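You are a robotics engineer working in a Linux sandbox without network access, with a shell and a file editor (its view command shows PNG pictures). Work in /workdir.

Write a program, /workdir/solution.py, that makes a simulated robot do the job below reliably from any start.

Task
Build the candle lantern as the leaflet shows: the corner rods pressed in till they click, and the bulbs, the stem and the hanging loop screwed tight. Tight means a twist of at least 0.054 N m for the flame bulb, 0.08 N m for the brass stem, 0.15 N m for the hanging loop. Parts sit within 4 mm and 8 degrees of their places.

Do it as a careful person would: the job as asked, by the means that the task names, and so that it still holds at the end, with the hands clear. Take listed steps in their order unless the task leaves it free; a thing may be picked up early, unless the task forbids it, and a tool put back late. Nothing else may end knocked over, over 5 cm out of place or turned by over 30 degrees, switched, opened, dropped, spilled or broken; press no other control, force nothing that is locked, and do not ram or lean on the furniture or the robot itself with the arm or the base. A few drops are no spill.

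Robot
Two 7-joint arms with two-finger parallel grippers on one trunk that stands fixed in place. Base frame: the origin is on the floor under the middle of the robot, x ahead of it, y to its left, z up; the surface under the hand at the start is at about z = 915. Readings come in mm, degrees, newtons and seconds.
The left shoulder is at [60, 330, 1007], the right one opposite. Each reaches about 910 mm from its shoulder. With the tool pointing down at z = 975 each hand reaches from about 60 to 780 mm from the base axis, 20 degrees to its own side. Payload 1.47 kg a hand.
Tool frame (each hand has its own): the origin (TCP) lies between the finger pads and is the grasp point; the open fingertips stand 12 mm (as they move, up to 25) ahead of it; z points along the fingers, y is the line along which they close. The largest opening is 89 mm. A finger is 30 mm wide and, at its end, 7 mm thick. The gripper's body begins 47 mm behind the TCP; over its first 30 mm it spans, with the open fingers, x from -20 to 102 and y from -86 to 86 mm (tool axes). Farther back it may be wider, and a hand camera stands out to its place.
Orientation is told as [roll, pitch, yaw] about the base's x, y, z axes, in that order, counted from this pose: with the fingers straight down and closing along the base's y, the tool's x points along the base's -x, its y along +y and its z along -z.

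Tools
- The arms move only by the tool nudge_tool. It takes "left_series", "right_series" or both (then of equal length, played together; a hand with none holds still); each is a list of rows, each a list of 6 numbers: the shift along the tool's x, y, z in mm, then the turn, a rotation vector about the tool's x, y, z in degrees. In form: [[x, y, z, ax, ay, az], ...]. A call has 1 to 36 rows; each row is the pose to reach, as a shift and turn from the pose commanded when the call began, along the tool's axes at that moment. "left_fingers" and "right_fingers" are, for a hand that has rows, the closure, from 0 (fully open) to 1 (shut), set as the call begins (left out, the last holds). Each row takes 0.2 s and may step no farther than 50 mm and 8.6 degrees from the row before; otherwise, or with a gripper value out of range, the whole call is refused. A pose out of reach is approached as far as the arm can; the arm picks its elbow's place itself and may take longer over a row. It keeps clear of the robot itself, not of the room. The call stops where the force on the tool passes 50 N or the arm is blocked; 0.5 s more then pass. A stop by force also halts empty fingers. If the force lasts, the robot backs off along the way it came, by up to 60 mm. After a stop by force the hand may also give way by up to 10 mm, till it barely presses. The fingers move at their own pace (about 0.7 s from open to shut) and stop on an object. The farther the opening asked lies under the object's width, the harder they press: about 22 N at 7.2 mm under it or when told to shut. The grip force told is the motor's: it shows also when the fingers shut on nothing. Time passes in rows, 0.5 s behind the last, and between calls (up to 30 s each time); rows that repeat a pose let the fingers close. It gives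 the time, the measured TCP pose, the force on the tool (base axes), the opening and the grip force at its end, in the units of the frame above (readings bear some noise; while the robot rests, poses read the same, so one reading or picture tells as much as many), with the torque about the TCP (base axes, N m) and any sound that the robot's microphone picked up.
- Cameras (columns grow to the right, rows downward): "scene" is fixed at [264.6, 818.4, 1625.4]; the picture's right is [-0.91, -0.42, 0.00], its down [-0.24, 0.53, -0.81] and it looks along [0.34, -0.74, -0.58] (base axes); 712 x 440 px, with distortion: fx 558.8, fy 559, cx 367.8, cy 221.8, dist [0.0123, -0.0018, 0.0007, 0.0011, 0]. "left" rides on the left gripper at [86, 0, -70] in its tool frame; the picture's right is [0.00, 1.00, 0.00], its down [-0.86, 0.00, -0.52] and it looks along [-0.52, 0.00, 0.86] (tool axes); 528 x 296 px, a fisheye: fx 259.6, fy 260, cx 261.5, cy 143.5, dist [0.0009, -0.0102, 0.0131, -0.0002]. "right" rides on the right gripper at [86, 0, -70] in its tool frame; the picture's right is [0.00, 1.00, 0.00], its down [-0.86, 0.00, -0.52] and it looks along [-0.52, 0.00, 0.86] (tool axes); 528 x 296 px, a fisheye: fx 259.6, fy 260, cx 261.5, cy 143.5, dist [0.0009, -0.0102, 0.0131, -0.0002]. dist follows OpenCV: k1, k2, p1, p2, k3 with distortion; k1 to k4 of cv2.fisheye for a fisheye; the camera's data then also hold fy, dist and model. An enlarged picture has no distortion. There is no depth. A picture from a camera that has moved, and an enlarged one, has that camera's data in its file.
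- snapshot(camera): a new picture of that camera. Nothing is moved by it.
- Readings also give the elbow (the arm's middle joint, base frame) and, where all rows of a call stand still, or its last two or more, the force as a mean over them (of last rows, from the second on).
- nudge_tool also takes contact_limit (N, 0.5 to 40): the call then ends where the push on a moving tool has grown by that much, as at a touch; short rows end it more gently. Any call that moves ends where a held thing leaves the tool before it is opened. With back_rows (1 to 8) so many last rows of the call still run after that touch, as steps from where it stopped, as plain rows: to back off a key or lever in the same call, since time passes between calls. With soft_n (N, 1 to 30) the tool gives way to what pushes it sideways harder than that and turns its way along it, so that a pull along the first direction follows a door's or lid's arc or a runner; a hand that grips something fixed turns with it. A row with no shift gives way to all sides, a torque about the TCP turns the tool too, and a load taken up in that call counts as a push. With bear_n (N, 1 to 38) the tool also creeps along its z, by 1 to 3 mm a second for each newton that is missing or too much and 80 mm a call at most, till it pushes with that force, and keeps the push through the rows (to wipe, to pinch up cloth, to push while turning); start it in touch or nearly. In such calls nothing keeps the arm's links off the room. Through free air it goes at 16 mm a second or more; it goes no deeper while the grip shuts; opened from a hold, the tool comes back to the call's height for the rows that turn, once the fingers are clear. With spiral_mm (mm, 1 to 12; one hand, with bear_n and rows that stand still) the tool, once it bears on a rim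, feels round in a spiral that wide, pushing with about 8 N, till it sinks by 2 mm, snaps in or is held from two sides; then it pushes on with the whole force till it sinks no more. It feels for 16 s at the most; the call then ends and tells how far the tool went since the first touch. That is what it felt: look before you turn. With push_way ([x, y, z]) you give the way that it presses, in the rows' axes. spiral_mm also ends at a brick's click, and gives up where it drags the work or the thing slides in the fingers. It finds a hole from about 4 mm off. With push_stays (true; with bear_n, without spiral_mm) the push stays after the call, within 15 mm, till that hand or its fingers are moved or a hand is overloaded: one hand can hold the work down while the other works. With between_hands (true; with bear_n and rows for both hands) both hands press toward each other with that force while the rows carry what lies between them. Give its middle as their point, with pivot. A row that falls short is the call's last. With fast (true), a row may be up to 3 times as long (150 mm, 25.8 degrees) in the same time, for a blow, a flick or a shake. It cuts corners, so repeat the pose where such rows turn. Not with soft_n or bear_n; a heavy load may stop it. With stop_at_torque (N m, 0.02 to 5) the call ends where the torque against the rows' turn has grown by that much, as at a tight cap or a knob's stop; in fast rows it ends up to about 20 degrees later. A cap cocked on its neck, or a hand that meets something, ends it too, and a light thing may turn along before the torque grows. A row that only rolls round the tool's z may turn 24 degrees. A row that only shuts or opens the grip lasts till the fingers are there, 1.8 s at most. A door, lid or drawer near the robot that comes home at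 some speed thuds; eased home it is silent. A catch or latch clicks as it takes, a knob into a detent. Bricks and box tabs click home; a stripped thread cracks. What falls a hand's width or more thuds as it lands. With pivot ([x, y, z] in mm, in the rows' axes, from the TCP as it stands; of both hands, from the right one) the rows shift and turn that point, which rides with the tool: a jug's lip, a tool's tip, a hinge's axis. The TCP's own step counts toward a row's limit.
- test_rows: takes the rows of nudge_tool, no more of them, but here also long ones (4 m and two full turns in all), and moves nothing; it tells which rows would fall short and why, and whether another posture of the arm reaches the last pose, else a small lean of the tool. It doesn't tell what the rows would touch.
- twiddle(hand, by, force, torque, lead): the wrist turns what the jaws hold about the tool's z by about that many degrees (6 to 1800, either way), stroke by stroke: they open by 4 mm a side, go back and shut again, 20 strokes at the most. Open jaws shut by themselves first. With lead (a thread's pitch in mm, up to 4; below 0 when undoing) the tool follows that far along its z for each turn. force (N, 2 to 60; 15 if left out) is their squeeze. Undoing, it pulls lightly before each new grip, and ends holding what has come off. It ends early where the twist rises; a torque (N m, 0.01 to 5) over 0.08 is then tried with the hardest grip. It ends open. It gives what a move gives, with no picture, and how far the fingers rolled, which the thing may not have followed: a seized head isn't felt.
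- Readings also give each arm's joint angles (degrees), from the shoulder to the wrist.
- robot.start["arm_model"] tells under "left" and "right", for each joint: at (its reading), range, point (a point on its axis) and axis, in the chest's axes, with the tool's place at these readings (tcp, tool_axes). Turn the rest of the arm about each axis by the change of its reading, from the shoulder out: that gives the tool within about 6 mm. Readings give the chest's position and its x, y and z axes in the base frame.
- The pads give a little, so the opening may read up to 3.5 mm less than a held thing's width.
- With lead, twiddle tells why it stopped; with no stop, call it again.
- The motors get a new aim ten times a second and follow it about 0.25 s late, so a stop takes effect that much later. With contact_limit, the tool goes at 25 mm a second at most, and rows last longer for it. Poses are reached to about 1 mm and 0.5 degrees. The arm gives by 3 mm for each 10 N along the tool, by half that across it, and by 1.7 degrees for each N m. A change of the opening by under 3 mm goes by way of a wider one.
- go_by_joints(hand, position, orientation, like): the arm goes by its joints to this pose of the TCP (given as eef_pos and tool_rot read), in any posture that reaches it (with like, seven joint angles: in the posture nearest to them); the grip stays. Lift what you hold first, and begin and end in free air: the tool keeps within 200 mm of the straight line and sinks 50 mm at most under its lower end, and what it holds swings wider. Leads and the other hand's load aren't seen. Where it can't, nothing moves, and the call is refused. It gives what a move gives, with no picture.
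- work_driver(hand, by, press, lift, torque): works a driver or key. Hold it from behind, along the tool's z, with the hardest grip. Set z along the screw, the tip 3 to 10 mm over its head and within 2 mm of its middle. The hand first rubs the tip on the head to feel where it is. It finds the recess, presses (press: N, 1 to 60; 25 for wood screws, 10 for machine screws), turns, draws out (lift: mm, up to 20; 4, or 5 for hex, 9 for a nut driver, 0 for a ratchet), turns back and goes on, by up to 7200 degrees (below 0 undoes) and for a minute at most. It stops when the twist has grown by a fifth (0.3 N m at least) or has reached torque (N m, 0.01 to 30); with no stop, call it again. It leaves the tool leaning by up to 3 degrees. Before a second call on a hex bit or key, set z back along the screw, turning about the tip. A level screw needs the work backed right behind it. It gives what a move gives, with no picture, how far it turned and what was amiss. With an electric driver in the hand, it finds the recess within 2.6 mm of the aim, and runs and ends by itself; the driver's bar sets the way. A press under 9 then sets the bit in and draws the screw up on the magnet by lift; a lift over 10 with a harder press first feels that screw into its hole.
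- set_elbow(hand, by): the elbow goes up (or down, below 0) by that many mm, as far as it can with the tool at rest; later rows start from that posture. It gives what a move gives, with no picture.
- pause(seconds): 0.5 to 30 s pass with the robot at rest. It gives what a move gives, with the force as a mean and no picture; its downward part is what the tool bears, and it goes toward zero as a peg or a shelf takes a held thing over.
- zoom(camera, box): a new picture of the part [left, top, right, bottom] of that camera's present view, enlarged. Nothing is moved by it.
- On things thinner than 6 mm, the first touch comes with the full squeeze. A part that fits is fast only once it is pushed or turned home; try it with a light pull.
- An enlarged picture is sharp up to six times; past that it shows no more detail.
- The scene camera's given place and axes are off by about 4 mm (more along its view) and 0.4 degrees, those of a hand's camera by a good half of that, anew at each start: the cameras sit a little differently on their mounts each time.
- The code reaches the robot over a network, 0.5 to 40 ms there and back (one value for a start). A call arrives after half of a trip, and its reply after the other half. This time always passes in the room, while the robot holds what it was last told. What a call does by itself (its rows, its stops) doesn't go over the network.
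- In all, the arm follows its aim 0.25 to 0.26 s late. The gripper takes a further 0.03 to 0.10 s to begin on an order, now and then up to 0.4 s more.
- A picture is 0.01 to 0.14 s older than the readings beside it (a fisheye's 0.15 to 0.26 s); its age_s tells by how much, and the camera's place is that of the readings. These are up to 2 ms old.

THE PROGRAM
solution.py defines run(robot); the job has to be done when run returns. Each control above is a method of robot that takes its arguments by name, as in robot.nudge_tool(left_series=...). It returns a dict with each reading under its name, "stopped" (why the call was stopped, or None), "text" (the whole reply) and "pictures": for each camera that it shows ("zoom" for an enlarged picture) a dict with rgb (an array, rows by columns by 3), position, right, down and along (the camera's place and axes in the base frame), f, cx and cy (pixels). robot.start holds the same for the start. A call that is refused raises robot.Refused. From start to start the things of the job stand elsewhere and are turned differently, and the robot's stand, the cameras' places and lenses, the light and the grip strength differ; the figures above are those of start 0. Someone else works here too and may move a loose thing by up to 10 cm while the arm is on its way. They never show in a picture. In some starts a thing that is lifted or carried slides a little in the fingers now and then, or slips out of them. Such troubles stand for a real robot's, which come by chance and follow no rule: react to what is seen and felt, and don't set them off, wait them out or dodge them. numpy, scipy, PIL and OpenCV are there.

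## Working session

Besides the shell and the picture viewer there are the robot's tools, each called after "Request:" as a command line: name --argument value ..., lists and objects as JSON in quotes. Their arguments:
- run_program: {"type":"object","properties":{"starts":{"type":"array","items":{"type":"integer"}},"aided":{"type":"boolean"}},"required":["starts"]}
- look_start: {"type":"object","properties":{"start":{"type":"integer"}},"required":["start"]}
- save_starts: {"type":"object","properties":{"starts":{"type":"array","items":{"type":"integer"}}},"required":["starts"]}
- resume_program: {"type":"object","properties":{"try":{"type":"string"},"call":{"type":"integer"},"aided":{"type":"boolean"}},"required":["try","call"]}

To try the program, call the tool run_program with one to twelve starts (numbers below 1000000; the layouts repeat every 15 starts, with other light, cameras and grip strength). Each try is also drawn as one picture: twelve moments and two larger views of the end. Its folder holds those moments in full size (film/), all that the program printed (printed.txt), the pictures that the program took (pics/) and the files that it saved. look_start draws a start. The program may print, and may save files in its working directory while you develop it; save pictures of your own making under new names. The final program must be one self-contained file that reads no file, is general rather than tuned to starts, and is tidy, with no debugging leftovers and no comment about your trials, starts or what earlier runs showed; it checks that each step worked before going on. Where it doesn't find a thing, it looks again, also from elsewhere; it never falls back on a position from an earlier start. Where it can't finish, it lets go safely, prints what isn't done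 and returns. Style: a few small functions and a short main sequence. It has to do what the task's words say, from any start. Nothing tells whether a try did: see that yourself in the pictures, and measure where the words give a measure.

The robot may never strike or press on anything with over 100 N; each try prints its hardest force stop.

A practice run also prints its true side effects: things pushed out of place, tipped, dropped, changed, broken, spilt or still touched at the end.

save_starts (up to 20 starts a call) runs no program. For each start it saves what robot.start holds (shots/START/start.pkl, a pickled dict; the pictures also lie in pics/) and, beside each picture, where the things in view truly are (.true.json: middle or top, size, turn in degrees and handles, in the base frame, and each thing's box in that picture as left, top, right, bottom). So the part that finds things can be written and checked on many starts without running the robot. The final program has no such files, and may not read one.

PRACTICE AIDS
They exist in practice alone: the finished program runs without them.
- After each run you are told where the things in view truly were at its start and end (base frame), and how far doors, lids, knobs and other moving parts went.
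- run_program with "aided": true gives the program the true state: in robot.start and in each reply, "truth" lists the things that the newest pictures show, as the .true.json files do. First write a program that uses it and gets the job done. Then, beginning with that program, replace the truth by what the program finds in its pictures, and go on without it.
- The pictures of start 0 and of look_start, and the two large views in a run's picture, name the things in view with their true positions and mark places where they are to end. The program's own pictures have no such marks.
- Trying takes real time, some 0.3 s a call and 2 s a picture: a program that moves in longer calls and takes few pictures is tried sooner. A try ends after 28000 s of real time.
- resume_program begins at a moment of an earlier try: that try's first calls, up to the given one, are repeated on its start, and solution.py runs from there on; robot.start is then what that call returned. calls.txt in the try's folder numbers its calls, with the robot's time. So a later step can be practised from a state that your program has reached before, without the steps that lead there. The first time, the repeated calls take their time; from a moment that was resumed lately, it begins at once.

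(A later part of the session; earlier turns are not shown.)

```bash
cd /workdir; cat src/c_vision.py
```

```text
# ---------------------------------------------------------------- seeing

def softstep(value, width):
    return np.clip(0.5 + value / width, 0, 1)


class Picture:
    """An enlarged picture, taken from a pose. `blockers` are the (shape, pose) pairs that stand in its view."""

    def __init__(self, data, pose, blockers=()):
        self.pose, self.blockers = pose, list(blockers)
        self.focal, self.centre = data["f"], np.array([data["cx"], data["cy"]]) - 0.3
        self.image = cv2.GaussianBlur(np.asarray(data["rgb"], np.float32), (0, 0), 0.9)
        self.cache = {}

    @property
    def eye(self):
        return self.pose[:3, 3]

    def project(self, points):
        local = (points - self.eye) @ self.pose[:3, :3]
        return local[..., :2] / np.maximum(local[..., 2:], 1.0) * self.focal + self.centre

    def grain(self, point):
        """Millimetres per pixel at a point."""
        return max((point - self.eye) @ self.pose[:3, 2], 1.0) / self.focal

    def frames(self, pixels, margin=3):
        return ((pixels > margin) & (pixels < np.array(self.image.shape[1::-1]) - 1 - margin)).all(-1)

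    def shows(self, points, others=()):
        shown = self.frames(self.project(points))
        for shape, pose in [*self.blockers, *others]:
            if shown.any():
                shown[shown] = ~shape.hides(carry(inv(pose), points[shown]), carry(inv(pose), self.eye))
        return shown

    def normals(self, points, directions):
        along = unit(self.project(points + 0.1 * directions) - self.project(points))
        return np.c_[-along[:, 1], along[:, 0]]

    def edge_maps(self, scale):
        """For eight directions, how clearly (0 to 255) an edge runs near each pixel of the picture shrunk by `scale`."""
        if scale not in self.cache:
            small = cv2.resize(self.image, None, fx=1 / scale, fy=1 / scale, interpolation=cv2.INTER_AREA)
            dx, dy = cv2.Scharr(small, -1, 1, 0) / 32, cv2.Scharr(small, -1, 0, 1) / 32
            slope = np.array([norm(dx * np.cos(a) + dy * np.sin(a), axis=2) for a in np.radians(np.arange(8) * 22.5)])
            slope = np.maximum(slope - np.roll(slope, 4, 0) - 1.5, 0)
            self.cache[scale] = (255 * slope / (slope + 5)).astype(np.uint8)
        return self.cache[scale]

    def colour_maps(self):
        """How pale, grey, yellow and tan (0 to 255) each pixel is beside the table's pinkish wood."""
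        if "colours" not in self.cache:
            red, green, blue = np.log(cv2.GaussianBlur(self.image, (0, 0), 1) + 10).transpose(2, 0, 1)
            pink, gold = red - green, green - blue
            wood = (gold < 0.3) & (green > np.percentile(green, 35))
            wood &= pink >= np.percentile(pink[wood], 40)
            gold -= np.median(gold[wood])
            yellow, tan = softstep(gold - 0.2, 0.1), softstep(gold - 0.08, 0.08)
            tint, light = np.median(pink[wood]), green - np.median(green[wood])
            plain = softstep(tint - min(0.055, 0.4 * tint) - pink, 0.04)
            pale, grey = plain * softstep(light + 0.45, 0.2), np.maximum(plain * softstep(0.1 - light, 0.1), softstep(-0.35 - light, 0.2))
            self.cache["colours"] = (255 * np.array([pale * (1 - yellow), grey * (1 - yellow), yellow, tan])).astype(np.uint8)
        return self.cache["colours"]

    def nearest_edges(self, pixels, normals, span):
        """The distance along each normal to the clearest edge within `span` pixels, and its strength."""
        steps = np.arange(-span - 2, span + 3.0)
        grid = (pixels[:, None] + normals[:, None] * steps[:, None]).astype(np.float32)
        side = np.c_[normals[:, 1], -normals[:, 0]][:, None].astype(np.float32)
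        strip = sum(cv2.remap(self.image, grid + k * side, None, cv2.INTER_CUBIC, borderMode=cv2.BORDER_REPLICATE) for k in (-1.5, 0, 1.5)) / 3
        slope = norm(strip[:, 2:] - strip[:, :-2], axis=2) / 2
        before, here, after = slope[:, :-2], slope[:, 1:-1], slope[:, 2:]
        peaks = np.where((here >= before) & (here > after), here, 0)
        best = np.arange(len(pixels)), np.argmax(peaks / (peaks + 10) * np.exp(-(steps[2:-2] / (span + 1)) ** 2), 1)
        bend = np.minimum(before[best] - 2 * here[best] + after[best], -1e-6)
        return steps[2:-2][best[1]] + np.clip((before[best] - after[best]) / (2 * bend), -0.5, 0.5), peaks[best]


def sample(maps, layers, picture, points, offsets, scale=1):
    """The mean (0 to 1) of the maps under the points for each offset of the points, and the share of them in the picture."""
    turn = picture.pose[:3, :3].astype(np.float32)
    x, y, z = np.moveaxis((points - picture.eye).astype(np.float32) @ turn + (offsets.astype(np.float32) @ turn)[:, None], -1, 0)
    zoom = picture.focal / scale / np.maximum(z, 1)
    column, row = ((c * zoom + (middle + 0.5) / scale).astype(int) for c, middle in zip((x, y), picture.centre.astype(np.float32)))
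    inside = (column > 0) & (row > 0) & (column < maps.shape[2]) & (row < maps.shape[1])
    values = maps[layers, row * inside, column * inside] * inside
    return values.sum(1) / 255 / np.maximum(inside.sum(1), 1), inside.mean(1)


@functools.cache
def sketch(shape, direction):
    """A shape's edge points with their directions and its face points with their colours, as seen from afar."""
    eye = shape.middle + 450 * unit(np.array(direction))
    return shape.outline(np.eye(4), eye, 70 + int(shape.radius)), shape.face(eye, 14 + int(shape.radius / 4))


def edge_score(picture, points, directions, offsets, step):
    """How clearly the picture shows these edges at each offset (NaN where they are out of view)."""
    if len(points) < 9:
        return np.full(len(offsets), np.nan)
    scale = int(np.clip(0.7 * step / picture.grain(points.mean(0)), 1, 8))
    layers = np.rint(bearing(picture.normals(points, directions).T) / 22.5).astype(int) % 8
    value, share = sample(picture.edge_maps(scale), layers, picture, points, offsets, scale)
    return np.where(share > 0.5, value, np.nan)


def likeness(shape, pose, picture, offsets, step):
    """How well colours and edges show the shape at the pose plus each offset (NaN where it is out of view)."""
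    scores = np.full(len(offsets), np.nan)
    live = picture.frames(picture.project(carry(pose, shape.middle) + offsets), -40)
    (points, directions), (face, colours) = sketch(shape, tuple(np.rint(8 * unit(carry(inv(pose), picture.eye) - shape.middle))))
    if live.any() and len(face):
        weight, share = sample(picture.colour_maps(), colours, picture, carry(pose, face), offsets[live])
        scores[live] = np.where(share > 0.6, 0, np.nan)
        likely = (share > 0.6) & (weight > 0.25)
        live[live] = likely
        if live.any():
            edges = edge_score(picture, carry(pose, points), directions @ pose[:3, :3].T, offsets[live], step)
            scores[live] = edges * np.minimum(0.4 + weight[likely], 1)
    return scores


def scan(shape, stances, pictures, area, step=2.5, others=()):
    """Places on the table where the pictures together show the shape in one of the stances: (score, pose), best first."""
    xs, ys = (np.arange(low, high, step) for low, high in area)
    grid = np.stack([*np.meshgrid(xs, ys, indexing="ij"), np.zeros((len(xs), len(ys)))], -1)
    size = int(130 / step)
    best, which = np.zeros(grid.shape[:2]), np.zeros(grid.shape[:2], int)
    sparse, middle = max(1, int(8 / step)), carry(stances[0], shape.middle)[2]
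    probes = grid[::sparse, ::sparse] + (0, 0, TABLE + middle)
    open_to = [np.kron(picture.shows(probes.reshape(-1, 3), others).reshape(probes.shape[:2]), np.ones((sparse, sparse), bool))[:len(xs), :len(ys)]
               for picture in pictures]
    for number, stance in enumerate(stances):
        total, views = np.zeros_like(best), np.zeros_like(best)
        for picture, seen in zip(pictures, open_to):
            scores = np.full_like(best, np.nan)
            for i, j in itertools.product(range(0, len(xs), size), range(0, len(ys), size)):
                cell = grid[i:i + size, j:j + size]
                if not seen[i:i + size, j:j + size].any():
                    continue
                centre = cell.mean((0, 1))
                scores[i:i + size, j:j + size] = likeness(shape, shift(*centre[:2], TABLE) @ stance, picture,
                                                          (cell - centre).reshape(-1, 3), step).reshape(cell.shape[:2])
            seen = seen & np.isfinite(scores)
            scores = np.nan_to_num(scores)
            total += seen * (0.15 * scores + 0.85 * ndimage.maximum_filter(scores, 2 * int(5 / step) + 1))
            views += seen
        total /= views + 0.2
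        which[total > best] = number
        best = np.maximum(best, total)
    peaks = np.argwhere((best == ndimage.maximum_filter(best, int(20 / step) | 1)) & (best > 0.15))
    found = [(best[i, j], shift(xs[i], ys[j], TABLE) @ stances[which[i, j]]) for i, j in peaks]
    return sorted(found, key=lambda item: -item[0])


def snap(shape, poses, pictures, axes, reach, step, others=()):
    """Of the poses, shifted along the axes within `reach`, the one that the pictures show best."""
    marks = np.arange(-reach, reach + 0.01, step)
    offsets = np.array(list(itertools.product(marks, repeat=len(axes)))) @ np.asarray(axes, float)
    scores = np.zeros((len(poses), len(offsets)))
    for (number, pose), picture in itertools.product(enumerate(poses), pictures):
        points, directions = shape.outline(pose, picture.eye, 70 + int(shape.radius))
        shown = picture.shows(points, others)
        scores[number] += np.nan_to_num(edge_score(picture, points[shown], directions[shown], offsets, step))
    number, best = np.unravel_index(np.argmax(scores - 1e-4 * norm(offsets, axis=1)), scores.shape)
    return shift(*offsets[best]) @ poses[number]


def match(shape, pose, picture, span, others=()):
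    """The shape's visible edge points, their normals in the picture, and the misses and strengths of the edges found there."""
    points, directions = shape.outline(pose, picture.eye, 250 + int(5 * shape.radius))
    shown = picture.shows(points, others)
    points, normals = points[shown], picture.normals(points[shown], directions[shown])
    if not len(points):
        return points, normals, np.zeros(0), np.zeros(0)
    pixels = int(np.clip(np.ceil(span / picture.grain(points.mean(0))), 2, 16))
    return points, normals, *picture.nearest_edges(picture.project(points), normals, pixels)


def fit(shape, pose, pictures, freedom, axes=np.eye(3), pivot=None, others=(), spans=(2.5, 1.6, 1.0, 0.7, 0.5)):
    """Lays the shape's edges onto the pictures' edges. `freedom` is how far the pose may be off along and about the axes.
    Gives the pose and the share of the shape's edges that the pictures confirm."""
    pivot = carry(pose, shape.middle) if pivot is None else pivot
    basis = np.kron(np.eye(2), axes) * freedom
    first, state, share = pose, np.zeros(6), 0.0
    for span in spans:
        rows, misses, weights, grains = [], [], [], []
        for picture in pictures:
            points, normals, miss, strength = match(shape, pose, picture, span, others)
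            slope = np.stack([((picture.project(points + 0.1 * e) - picture.project(points)) * normals).sum(1) * 10 for e in np.eye(3)], 1)
            rows.append(np.c_[slope, np.radians(np.cross(points - pivot, slope))] @ basis)
            misses.append(miss)
            weights.append(softstep(strength - 3, 3))
            grains.append(np.full(len(miss), picture.grain(pivot)))
        rows, misses, weights, grains = map(np.concatenate, (rows, misses, weights, grains))
        if len(rows) < 20:
            return first, 0.0
        change, scatter = np.zeros(6), np.maximum(0.3 * span / grains, 0.5)
        for _ in range(6):
            trust = 0.1 * weights / (scatter ** 2 + (misses - rows @ change) ** 2)
            change = np.linalg.solve(rows.T * trust @ rows + np.eye(6), rows.T * trust @ misses - state)
        state += change
        pose = moved(first, basis @ state, pivot)
        share = np.mean(weights * (abs(misses - rows @ change) < np.maximum(0.35 / grains, 1.0)))
    return pose, share


ON_TABLE = (10, 10, 0, 0, 0, 10)


def turns(shape, pose, within, step):
    """The pose turned about the vertical through its middle, as far as that shows on the shape."""
    period = shape.period if lean(pose) < 30 else 360
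    within = min(within, period / 2)
    return [moved(pose, np.array([0, 0, 0, 0, 0, angle]), carry(pose, shape.middle))
            for angle in (np.arange(-within, within + 0.01, step) if period else [0])]


def pin_down(shape, pose, picture, reach=10.0, others=()):
    """The exact pose of a thing that is about at this pose and at this height."""
    pose = snap(shape, turns(shape, pose, 8 + 200 / shape.radius, 150 / shape.radius), [picture], np.eye(3)[:2], reach, 1.0, others)
    return fit(shape, pose, [picture], ON_TABLE, others=others)
```

```bash
cd /workdir; cat src/d_room.py src/e_hand.py
```

```text
# ---------------------------------------------------------------- room for the hands

class Thing:
    """A shape at a pose. One with a host moves with it. `screwed` is the angle that it has been turned into its thread."""

    def __init__(self, shape, pose, host=None):
        self.shape, self.host, self.failed_grasps = shape, host, []
        self.pose, self.screwed, self.tight, self.in_the_way = pose, 0.0, False, False

    @property
    def pose(self):
        return self.host.pose @ self.seat if self.host else self.seat

    @pose.setter
    def pose(self, pose):
        self.seat = inv(self.host.pose) @ pose if self.host else pose

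    def __iter__(self):
        return iter((self.shape, self.pose))

    @property
    def middle(self):
        return carry(self.pose, self.shape.middle)

    @property
    def bottom(self):
        return carry(self.pose, self.shape.cloud)[:, 2].min()

    @property
    def lying(self):
        return lean(self.pose) > 30

    @property
    def root(self):
        return self.host.root if self.host else self


class Relief:
    """The heights of the things on the table, widened by each of the gaps."""
    CELL, CORNER, SIZE = 2.0, np.array([100.0, -700.0]), (480, 700)
    GAPS = (2, 4, 6, 9, 12, 16, 22, 30)

    def __init__(self, things):
        heights = np.zeros(self.SIZE, np.float32)
        for shape, pose in things:
            points = carry(pose, shape.cloud)
            np.maximum.at(heights, self.cells(points), points[:, 2])
        self.layers = [cv2.dilate(heights, cv2.getStructuringElement(cv2.MORPH_ELLIPSE, (gap + 1 | 1,) * 2)) + gap for gap in self.GAPS]

    def cells(self, points):
        return tuple(np.clip(((points[:, :2] - self.CORNER) / self.CELL).astype(int), 0, np.subtract(self.SIZE, 1)).T)

    def top(self, point):
        return self.layers[0][self.cells(point[None])][0] - self.GAPS[0]

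    def gap(self, points):
        """How far the points keep from all things."""
        cells, clear = self.cells(points), -1
        for gap, layer in zip(self.GAPS, self.layers):
            if (points[:, 2] < layer[cells]).any() or points[:, 2].min() < TABLE + 1:
                break
            clear = gap
        return clear

    def rise(self, points):
        """How far the points have to go up to keep the widest gap, and to pass over any small part that is not known."""
        return max((self.layers[-1][self.cells(points)] - points[:, 2]).max(), TABLE + 78 - points[:, 2].min(), 0)


def fingertip(opening):
    """How far the fingertips stand ahead of the TCP."""
    return np.interp(opening, (0, 13, 31, 53, 89), (24, 25, 24.5, 22, 12))


@functools.cache
def gripper(opening):
    """The shape of the fingers at an opening, in the tool frame."""
    tip, pad = fingertip(opening), opening / 2
    elbow = [np.interp(opening, (0, 13, 31, 53, 89), values) for values in ((51, 58, 66, 74, 86), (-42, -43, -47, -55, -70))]
    finger = [block((-15.5, pad, tip - 41), (15.5, pad + 7, tip)), block((-8, pad, tip - 41), (8, pad + 13.5, tip - 10)),
              block((-14, pad, tip - 55), (14, pad + 16, tip - 36)), block((-14, elbow[0] - 25, elbow[1] - 25), (14, elbow[0], elbow[1] + 5)),
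              *[wire((x, pad + 8, tip - 45), (x, elbow[0] - 8, elbow[1] - 3), 8, GREY) for x in (-7, 7)]]
    return Shape("fingers", [solid.at(spin(z=turn)) for turn in (0, 180) for solid in finger])


class Fingertips:
    """The straight pieces of the open fingertips' outline, as the hand's own camera sees it (tool frame)."""
    ONE = np.array([[(14.65, 52.63, 2.3), (14.65, 52.63, 10.3)], [(14.65, 47.5, 11.3), (14.65, 51.4, 11.3)],
                    [(10.25, 44.45, 10.44), (-10.95, 44.45, 10.44)], [(-13.99, 44.45, 7.3), (-13.99, 44.45, -13.7)]])
    LINES, middle, radius = np.concatenate([ONE, ONE * (1, -1, 1)]), np.zeros(3), 30

    @classmethod
    def outline(cls, pose, _eye, count):
        start, end = carry(pose, cls.LINES).transpose(1, 0, 2)
        return np.concatenate(np.linspace(start, end, count // 8)), np.tile(unit(end - start), (count // 8, 1))


HAND_BODY = Shape("hand", [
    block((-25, -52, -80), (25, 52, -47)), block((-38, -52, -160), (38, 52, -75)), block((-58, -18, -122), (-30, 18, -80)),
    block((70, -17, -104), (114, 17, -60)), block((30, -17, -135), (80, 17, -85)), Solid(tube(46, -290, -160), GREY)])
BALL = unit(np.array(list(itertools.product((-1, -0.4, 0.4, 1), (-1, -0.4, 0.4, 1), (-1, -0.4, 0.3)))))


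def aimed(point, heading, tilt=0.0):
    """The tool pose at a point, with the camera toward the heading and the fingers tilted that way."""
    return frame(point, (0, 0, heading)) @ spin(x=180) @ spin(y=tilt)


class Arm:
    """Where an arm can go and what room it takes."""
    UPPER, FORE, WRIST, CRANK, FOLDED = 297.6, 351.2, 246.8, 76.0, 140.0

    def __init__(self, shoulder):
        self.shoulder = np.array(shoulder, float)

    def wrist(self, pose):
        behind = pose[:3, 3] - self.WRIST * pose[:3, 2]
        home = self.shoulder - behind
        return behind + self.CRANK * unit(home - (home @ pose[:3, 2]) * pose[:3, 2])

    def slack(self, pose):
        """How much farther the arm could stretch."""
        return self.UPPER + self.FORE - norm(self.wrist(pose) - self.shoulder)

    def bearings(self, pose):
        """The tool's lean as a rotation vector, and the camera's heading: its azimuth plus the last joint's turn."""
        swing = Rotation.align_vectors(pose[:3, 2], -UP)[0]
        azimuth = bearing(pose[:3, 3] - self.WRIST * pose[:3, 2] - self.shoulder)
        return swing.as_rotvec(degrees=True), azimuth, wrap(bearing(swing.inv().apply(pose[:3, 0])) - azimuth)

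    def links(self, pose):
        """Points on the forearm, which bulges sideways at the wrist."""
        wrist = self.wrist(pose)
        span, along = min(norm(wrist - self.shoulder), self.UPPER + self.FORE), unit(wrist - self.shoulder)
        part = (span ** 2 + self.UPPER ** 2 - self.FORE ** 2) / (2 * span)
        elbow = self.shoulder + part * along + np.sqrt(max(self.UPPER ** 2 - part ** 2, 0)) * unit(UP - along[2] * along)
        centres, hinge = np.linspace(wrist, elbow, 9), unit(np.cross(wrist - elbow, pose[:3, 2]))
        centres = np.concatenate([centres, centres[:4] + 45 * hinge, centres[:4] - 45 * hinge])
        return (centres[:, None] + 48 * BALL).reshape(-1, 3)

    def bulk(self, pose, opening):
        """Points on the fingers, the hand and the arm."""
        return np.concatenate([carry(pose, gripper(round(opening)).skin[::2]), carry(pose, HAND_BODY.skin), self.links(pose)])

    def leaned(self, pose, slack=12.0, pivot=None):
        """The pose, with the fingers leaned outward (about the TCP or a pivot) as far as the arm needs to reach it."""
        pivot = pose[:3, 3] if pivot is None else pivot
        axis = unit(np.cross(pivot - self.shoulder, UP))
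        for angle in range(0, 70, 2):
            result = moved(pose, np.r_[0, 0, 0, angle * axis], pivot)
            if self.slack(result) >= slack:
                break
        return result

    def between(self, start, end):
        """Poses along the straight way between two, turning the way that the last joint allows."""
        leans, azimuths, windings = zip(self.bearings(start), self.bearings(end))
        headings = np.add(azimuths, windings)
        turn = abs(headings[1] - headings[0]) + norm(leans[1] - leans[0])
        count = int(max(norm(end[:3, 3] - start[:3, 3]) / 20, turn / 4)) + 2
        return [frame(point, swing) @ aimed((0, 0, 0), heading) for point, swing, heading
                in zip(np.linspace(start[:3, 3], end[:3, 3], count), np.linspace(*leans, count), np.linspace(*headings, count))]

    def route(self, start, end, relief, bulk):
        """A way from one pose to another: up, across clear of all things, and down. `bulk` gives the points that move."""
        poses = self.between(start, end)
        heights = np.array([pose[2, 3] for pose in poses])
        for number, pose in enumerate(poses):
            while (rise := relief.rise(bulk(self.leaned(shift(z=heights[number] - pose[2, 3]) @ pose)))) > 1 and heights[number] < TABLE + 520:
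                heights[number] += min(rise + 1, 25)
        heights = ndimage.maximum_filter1d(heights, 3)
        heights = np.minimum(np.maximum.accumulate(heights), np.maximum.accumulate(heights[::-1])[::-1])
        way = [shift(z=height - pose[2, 3]) @ pose for height, pose in zip(heights, poses)]
        up, down = (np.linspace(a, b, int(abs(a[2, 3] - b[2, 3]) / 20) + 2)[1:-1] for a, b in ((start, way[0]), (way[-1], end)))
        return [self.leaned(pose, min(12.0, self.slack(start), self.slack(end))) for pose in (*up, *way, *down)] + [end]


def paced(start, poses, stride=45.0, turn=8.0):
    """Evenly spaced poses along a way, near enough to each other for the rows of a call."""
    poses = [start, *poses]
    steps = [twist(inv(a) @ b) for a, b in zip(poses, poses[1:])]
    marks = np.cumsum([0] + [max(norm(step[:3]) / stride, norm(step[3:]) / turn) + 1e-9 for step in steps])
    result = []
    for mark in np.linspace(0, marks[-1], int(marks[-1]) + 2)[1:]:
        number = min(np.searchsorted(marks, mark) - 1, len(steps) - 1)
        part = steps[number] * (mark - marks[number]) / (marks[number + 1] - marks[number])
        result.append(poses[number] @ frame(part[:3], part[3:]))
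    return result


# ---------------------------------------------------------------- hands

class Trouble(Exception):
    """A step did not work. `missing` is a thing that has to be looked for."""

    def __init__(self, text, missing=None):
        super().__init__(text)
        self.missing = missing


CAMERA = frame((86, 0, -70)) @ spin(y=-31.15) @ spin(z=90)
LENS_SIZE = np.array([528, 296])


class Hand(Arm):
    """An arm with its gripper and its camera. `load` is the thing it holds, with its pose in the tool frame, and `origin`
    that thing where it was taken. `aim` is where the tool has been told to be, which it reaches with some scatter."""

    def __init__(self, bench, side):
        super().__init__(np.add(bench.reading["arm_model"][side]["point"][0], bench.reading["chest position"]))
        self.bench, self.side, self.camera = bench, side, CAMERA
        self.aim, self.load, self.origin = self.pose, None, None
        given = bench.reading["pictures"][side]
        self.lens, self.lens_centre = given["f"], np.array([given["cx"], given["cy"]])

    def read(self, name):
        return np.array(self.bench.reading[f"{self.side}_{name}"], float)

    @property
    def pose(self):
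        pose = frame(self.read("eef_pos"))
        pose[:3, :3] = Rotation.from_euler("xyz", self.read("tool_rot"), degrees=True).as_matrix() * (-1, 1, -1)
        return pose

    @property
    def opening(self):
        return float(self.read("opening"))

    @property
    def dropped(self):
        """Whether the load has left the fingers."""
        return bool(self.load) and (self.read("grip_force") < 5 or self.opening < GRASPS[self.load.shape].width - 5)

    def act(self, name, **arguments):
        """Uses one of the robot's own controls on this hand."""
        reply = self.bench.call(name, hand=self.side, **arguments)
        self.aim = self.pose
        return reply

    def follow(self, poses, opening=None, **options):
        """Plays the poses as rows; tells why the hand stopped, if it did."""
        if opening is not None:
            options[f"{self.side}_fingers"] = float(np.interp(opening, (0, 12.7, 31.2, 52.7, 89), (1, 0.85, 0.65, 0.4, 0)))
        for part in np.array_split(np.array(poses), (len(poses) + 35) // 36):
            rows = [twist(inv(self.aim) @ pose).tolist() for pose in part]
            reply = self.bench.call("nudge_tool", **{f"{self.side}_series": rows}, **options)
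            miss, yielding = twist(inv(part[-1]) @ self.pose), "bear_n" in options
            stop = reply["stopped"] or ("it fell short" if norm(miss) > 14 and not yielding else None)
            lasting = np.interp(norm(miss[:3]), (1, 2.5), (0.4, 1))
            self.aim = self.pose if stop or yielding else part[-1] @ frame(lasting * miss[:3], 0.6 * miss[3:])
            if self.dropped:
                raise Trouble(f"the {self.load.shape.name} slipped out of the fingers")
            if stop:
                break
        return stop

    def slide(self, goal, stride=45.0, **options):
        return self.follow(paced(self.aim, [goal], stride), **options)

    def settle(self, goal, tries=3):
        """Corrects the pose till the TCP, or the foot of the held thing, is well at the goal."""
        foot = self.load.pose[:, 3] if self.load else (0, 0, 0, 1)
        for _ in range(tries):
            if norm(((self.pose - goal) @ foot)[:3] * (1, 1, 0.4)) < 0.8 and norm(twist(inv(goal) @ self.pose)[3:]) < 0.6:
                break
            self.slide(goal, 20)

    def descend(self, goal, force=5.0, stride=5.0):
        """Moves gently toward a pose till it meets something; gives how far above the pose it ends."""
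        self.slide(goal, stride, contact_limit=force)
        return self.pose[2, 3] - goal[2, 3]

    def press(self, force, rows, **options):
        """Pushes straight down with a force."""
        self.follow([self.aim] * rows, bear_n=force, push_way=(-self.aim[2, :3]).tolist(), **options)

    def lift(self, height, stride=20.0):
        self.slide(self.leaned(shift(z=height) @ self.aim, 4), stride)

    def grip(self, opening):
        self.follow([self.aim] * 2, opening)

    def travel(self, goal, opening=None):
        """Goes to a pose over all that stands on the table."""
        def bulk(pose):
            held = [carry(pose @ self.load.pose, self.load.shape.cloud)] if self.load else []
            return np.concatenate([self.bulk(pose, max(self.opening, opening or 0)), *held])

        self.bench.clear_for(self)
        stop = self.follow(paced(self.aim, self.route(self.aim, goal, Relief(self.bench.things), bulk)) + [goal] * 2, opening)
        if abs(self.read("joint angles")[2]) > 20:
            self.bench.call("set_elbow", hand=self.side, by=200)
            self.follow([self.aim] * 2)
        if stop:
            raise Trouble(f"the {self.side} hand was stopped on its way: {stop}")

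    def park(self):
        """Goes up and aside, out of the other hand's way."""
        side = np.sign(self.shoulder[1])
        goal = aimed(self.shoulder + (230, 150 * side, 250), 30 * side)
        if norm(goal[:3, 3] - self.pose[:3, 3]) > 20:
            self.bench.at_work = self
            self.travel(goal)

    def look(self, point, radius):
        """An enlarged picture of a ball round a point."""
        x, y, z = carry(inv(self.pose @ CAMERA), point)
        middle = self.lens_centre + self.lens * np.arctan2(np.hypot(x, y), z) * unit(np.array([x, y]))
        middle, half = np.clip(middle, 25, LENS_SIZE - 25), self.lens * np.arctan(radius / norm([x, y, z]))
        box = np.clip([middle - half, middle + half], 0, LENS_SIZE).astype(int)
        data = self.bench.call("zoom", camera=self.side, box=box.ravel().tolist())["pictures"]["zoom"]
        return Picture(data, self.pose @ self.camera, [(gripper(round(self.opening)), self.pose)])

    def view(self, point, radius, winding, tilt, distance):
        """Brings the camera of the empty hand to a distance from a point, or as near as there is room, and takes a picture."""
        point, relief = np.array(point, float), Relief(self.bench.things)
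        heading = bearing(point - self.shoulder) + winding
        for distance in range(distance, distance + 300, 20):
            camera = carry(aimed((0, 0, 0), heading, tilt) @ CAMERA, (0, 0, distance))
            goal = self.leaned(aimed(point - camera, heading, tilt), pivot=point)
            if not relief.rise(self.bulk(goal, 89)):
                break
        self.travel(goal, 89)
        return self.look(point, radius)


class Bench:
    """The robot and what is known of the table: fixtures, loose parts and the lantern as far as it is built."""

    def __init__(self, robot):
        self.robot, self.reading, self.clicks, self.surveys = robot, dict(robot.start), 0, 0
        self.fixtures, self.loose, self.lantern = [], [], []
        self.hands, self.at_work = [Hand(self, "left"), Hand(self, "right")], None

    @property
    def things(self):
        return self.fixtures + self.loose + self.lantern

    def besides(self, *things):
        return [thing for thing in self.things if thing not in things]

    def stock(self, shape):
        return [thing for thing in self.loose if thing.shape is shape]

    def built(self, shape):
        return [thing for thing in self.lantern if thing.shape is shape]

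    def nearest(self, point):
        return min(self.hands, key=lambda hand: norm(hand.shoulder - point))

    def call(self, name, **arguments):
        try:
            reply = getattr(self.robot, name)(**arguments)
        except self.robot.Refused as refusal:
            raise Trouble(f"the robot refused {name}: {refusal}") from refusal
        self.reading.update(reply)
        self.clicks += bool(re.search("heard:.*(snap|click)", reply["text"]))
        trace(self, name, arguments, reply)  #DBG
        return reply

    def clear_for(self, hand):
        """Makes the room over the table free for one hand."""
        if self.at_work is not hand:
            self.hands[hand is self.hands[0]].park()
            self.at_work = hand
```

```bash
cd /workdir; cat src/f_find.py
```

```text
# ---------------------------------------------------------------- finding things

AREA = np.array([(270.0, 860.0), (-450.0, 600.0)])
SURVEY = {"left": ((410, 50, 125), (690, 50, 125), (690, 360, 125), (410, 360, 100), (450, 230, 0), (720, 300, 0), (410, 360, -100), (690, 360, -125)),
          "right": ((410, -260, -100), (690, -260, -125), (690, 50, -125), (410, 50, -125), (450, -170, 0), (730, -240, 0), (410, -260, 100), (690, -260, 125))}
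SMALL_PARTS = [SPACER, *[SLEEVE] * 4, *[BULB] * 4, ROSETTE, LOOP]
LYING = {SLEEVE: 90, BULB: 96, SPACER: 90, ROD: 90, STEM: 90}
SURE = 1.2


def survey(bench):
    """Pictures of the whole table, each place from several sides and from above, and each time from a little elsewhere."""
    turn = (0, -22, 18)[bench.surveys % 3]
    bench.surveys += 1
    return [hand.view((x, y, TABLE + 10), 220, winding + turn, 0 if winding else 30, 440 if winding else 400)
            for hand in bench.hands for x, y, winding in SURVEY[hand.side]]


def resting(shape, tilt):
    """The shape tipped by an angle, at rest on the plane z = 0 with its middle over the origin."""
    pose = spin(y=tilt) @ shift(z=-shape.middle[2])
    return shift(z=-carry(pose, shape.cloud)[:, 2].min()) @ pose if tilt else np.eye(4)


def stances(shape, tilt, step, within=180):
    """The shape at rest in a tilt, turned about the vertical in steps that move its rim by about two of `step`."""
    period = min(360 if tilt else shape.period, 2 * within)
    count = max(1, int(period * np.radians(shape.radius) / (2.2 * step)))
    return [spin(z=period * (k / count - 0.5)) @ resting(shape, tilt) for k in range(count)]


def confirm(shape, pose, pictures, others, freedom=ON_TABLE):
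    """The pose that the pictures agree on, and how well they show the shape there."""
    probes = carry(pose, shape.skin[::8])
    views = [picture for picture in pictures if picture.shows(probes, others).mean() > 0.5]
    if not views:
        return pose, 0.0
    pose = fit(shape, pose, views, freedom, others=others, spans=(6, 4, 2.5, 1.5))[0]
    shares = sorted(fit(shape, pose, [view], (2, 2, 0, 0, 0, 2), others=others, spans=(3, 2, 1.2))[1] for view in views)
    return pose, 0.5 * shares[-1] + 0.5 * sum(shares) / (len(shares) + 0.2)


def find_large(shape, pictures, others, area=AREA, step=6.0, within=180):
    """The one thing of a large shape, or None."""
    found = scan(shape, stances(shape, 0, step, within), pictures, area, step, others)
    found = [(score, *confirm(shape, pose, pictures, others)) for score, pose in found[:3] if score > 0.7 * found[0][0]]
    score, pose, share = max(found, key=lambda item: item[0] + item[2], default=(0, None, 0))
    log("large", shape.name, round(score, 2), round(share, 2), pose)  #DBG
    return Thing(shape, pose) if score + share > 0.7 else None


def sightings(shape, tilt, pictures, others, area, count):
    """The best places for a shape at rest in one tilt, clear of the other things: (merit, thing). On top of another it is never sure."""
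    relief, result, step = Relief(others), [], np.clip(shape.radius / 16, 2.5, 6)
    found = scan(shape, stances(shape, tilt, step), pictures, area, step, others)
    for score, pose in [item for item in found if relief.top(carry(item[1], shape.middle)) < TABLE + shape.radius / 2][:count]:
        pose, share = confirm(shape, pose, pictures, others, (10, 10, 4 * (tilt > 0), 0, 0, 10))
        thing, merit = Thing(shape, pose), score + share - 0.1 * (tilt > 0)
        result.append((min(merit, SURE) if relief.top(thing.middle) > TABLE else merit, thing))
    return result


def tipped(thing, most):
    """The thing's pose tipped to all sides by up to an angle, or turned if it is lying, with its lowest point kept at its height."""
    step = min(400 / thing.shape.radius, 12)
    angles, axis = step * np.arange(-(most // step), most // step + 1), thing.pose[:3, 2]
    axes = np.array([unit(np.cross(axis, UP)), UP / 2] if thing.lying else np.eye(3)[:2])
    turns = [pair @ axes for pair in itertools.product(angles, angles) if norm(pair) <= most]
    guesses = [Thing(thing.shape, moved(thing.pose, np.r_[0, 0, 0, turn], thing.middle)) for turn in sorted(turns, key=norm)]
    return [shift(z=thing.bottom - guess.bottom) @ guess.pose for guess in guesses]


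def find_pose(thing, pictures, others, rise):
    """The pose of a thing that may be tipped and up to `rise` higher than is thought, and how well the pictures show it there."""
    poses, shape = tipped(thing, 36), thing.shape
    groups = [[shift(z=height) @ pose for pose in poses[start:end]] for height in np.arange(8, rise + 8, 20) for start, end in ((0, 1), (1, 21), (21, 60), (60, None))]
    poses = [snap(shape, group, pictures, np.eye(3), 12.5, 2.5, others) for group in groups if group]
    return max((fit(shape, pose, pictures, (5,) * 6, others=others, spans=(4, 3, 2.5, 1.6, 1.0, 0.7, 0.5)) for pose in poses), key=lambda item: item[1])


def inspect(bench, thing, others, rise=20.0):
    """Looks at a thing from two sides and from close by, and measures its pose; tells whether it is really there."""
    hand, middle = bench.nearest(thing.middle), thing.middle + rise / 2 * UP
    pictures = [hand.view(middle, thing.shape.radius + 20 + rise / 2, winding, 0, 200) for winding in (55, -55)]
    pose, share = find_pose(thing, pictures, others, rise)
    log("inspect", thing.shape.name, thing.pose, rise, pose, round(share, 2), show=(pictures[1], [(thing.shape, pose)]))  #DBG
    thing.pose = pose
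    if lean(pose) < 3 and pose[2, 3] < TABLE + 3:
        thing.pose = frame((*pose[:2, 3], TABLE), bearing(pose[:3, 0]) * UP)
    thing.pose = shift(z=max(TABLE + thing.shape.low[2] - thing.bottom, 0) * thing.lying) @ thing.pose
    return share > 0.55


def choose(seen, wanted, accept):
    """The best of the sightings that are accepted: no two in one place, and of each shape at most as many as `wanted` lists."""
    chosen, wanted = [], list(wanted)
    for merit, thing in sorted(seen, key=lambda item: -item[0]):
        if thing.shape in wanted and all(norm(thing.middle - other.middle) > 20 for other in chosen) and accept(merit, thing):
            wanted.remove(thing.shape)
            chosen.append(thing)
    return chosen


def find_small(bench, wanted, pictures, others, area=AREA):
    """Loose parts on the table, standing or lying."""
    seen = [item for shape in set(wanted) for item in sightings(shape, 0, pictures, others, area, wanted.count(shape) + 4)]
    sure = choose(seen, wanted, lambda merit, _: merit > SURE)
    for shape in set(wanted) & set(LYING):
        if missing := wanted.count(shape) - sum(thing.shape is shape for thing in sure):
            seen += sightings(shape, LYING[shape], pictures, others, area, missing + 5)
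    log("small", [(thing.shape.name, round(merit, 2), *thing.middle[:2].round(), round(lean(thing.pose))) for merit, thing in sorted(seen, key=lambda item: -item[0]) if merit > 0.7][:14])  #DBG
    return choose(seen, wanted, lambda merit, thing: (merit > SURE and not thing.lying) or (merit > 0.7 and inspect(bench, thing, others)))


def search(bench, thing):
    """Finds a thing that is not where it was, first round that place and then on the whole table; tells whether it did."""
    def find(pictures, area):
        if thing.shape in (BASE, CROSS, TOP):
            return find_large(thing.shape, pictures, others, area)
        return next(iter(find_small(bench, [thing.shape], pictures, others, area)), None)

    place, others = np.r_[thing.middle[:2], TABLE + 10], [other for other in bench.besides(thing) if other.root is not thing]
    near = [bench.nearest(place).view(place, 140 + thing.shape.radius, winding, 0, 380) for winding in (110, 0, -110)]
    found = find(near, place[:2, None] + (-130, 130)) or find(survey(bench), AREA)
    if found:
        alike = [found.pose @ spin(z=turn) for turn in range(0, 360, thing.shape.period or 360)]
        thing.pose = max(alike, key=lambda pose: pose[:3, 0] @ thing.pose[:3, 0])
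    return bool(found)


def supply(bench, shape):
    """The loose parts of a shape; where none is known, the table is searched for one."""
    if not bench.stock(shape):
        bench.loose += find_small(bench, [shape], survey(bench), bench.things)
    if not bench.stock(shape):
        raise Trouble(f"no {shape.name} was found")
    return bench.stock(shape)


def calibrate(hand):
    """Measures, on the open fingertips, how the hand's camera sits on its mount."""
    for winding in (None, 60, -60):
        if winding:
            hand.view(hand.shoulder * (0, 0.4, 0) + (450, 0, TABLE), 100, winding, 0, 400)
        tool, picture = hand.pose, hand.look(hand.pose[:3, 3], 70)
        picture.blockers = []
        seen = snap(Fingertips, [tool], [picture], tool[:3, :3].T, 7.7, 0.7)
        seen, share = fit(Fingertips, seen, [picture], (3, 3, 3, 0.1, 0.1, 0.1), tool[:3, :3], tool[:3, 3], spans=(1.6, 1, 0.7, 0.5))
        log("mount", hand.side, twist(inv(tool) @ seen), round(share, 2))  #DBG
        if share > 0.8:
            hand.camera = inv(seen) @ picture.pose
            return
    raise Trouble(f"the {hand.side} camera could not be calibrated")


def find_large_things(bench, pictures):
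    """Finds the leaflet, the racks and the large parts."""
    wide = [hand.view((830, 130, TABLE + 90), 420, winding, -15, 520) for hand, winding in zip(bench.hands[::-1], (-140, 140))]
    found = [find_large(LEAFLET, wide, [], ((680, 940), (-150, 450)), 8, 30)]
    for shape, within in ((BASE, 180), (FULL_RACK, 40), (CROSS, 180), (TOP, 180), (BULB_RACK, 40)):
        found.append(find_large(shape, pictures, [thing for thing in found if thing], within=within))
    if None in found[:5]:
        raise Trouble("the leaflet, the rod rack and the large parts were not all found")
    leaflet, base, rack, cross, top, bulb_rack = found
    fence = Thing(FENCE, shift(0, max(cross.middle[1], top.middle[1]) + 170, TABLE))
    bench.fixtures = [leaflet, Thing(LEAFLET_STAND, leaflet.pose), fence, Thing(ROD_RACK, rack.pose), *[bulb_rack] * bool(bulb_rack)]
    bench.loose = [base, cross, top, *[Thing(shape, rack.pose @ hole) for shape, hole in zip([ROD] * 4 + [STEM], ROD_HOLES)]]


def take_stock(bench):
    """Calibrates both cameras and finds everything on the table."""
    for hand in bench.hands:
        calibrate(hand)
    pictures = survey(bench)
    find_large_things(bench, pictures)
    bench.loose += find_small(bench, SMALL_PARTS, pictures, bench.things)
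```

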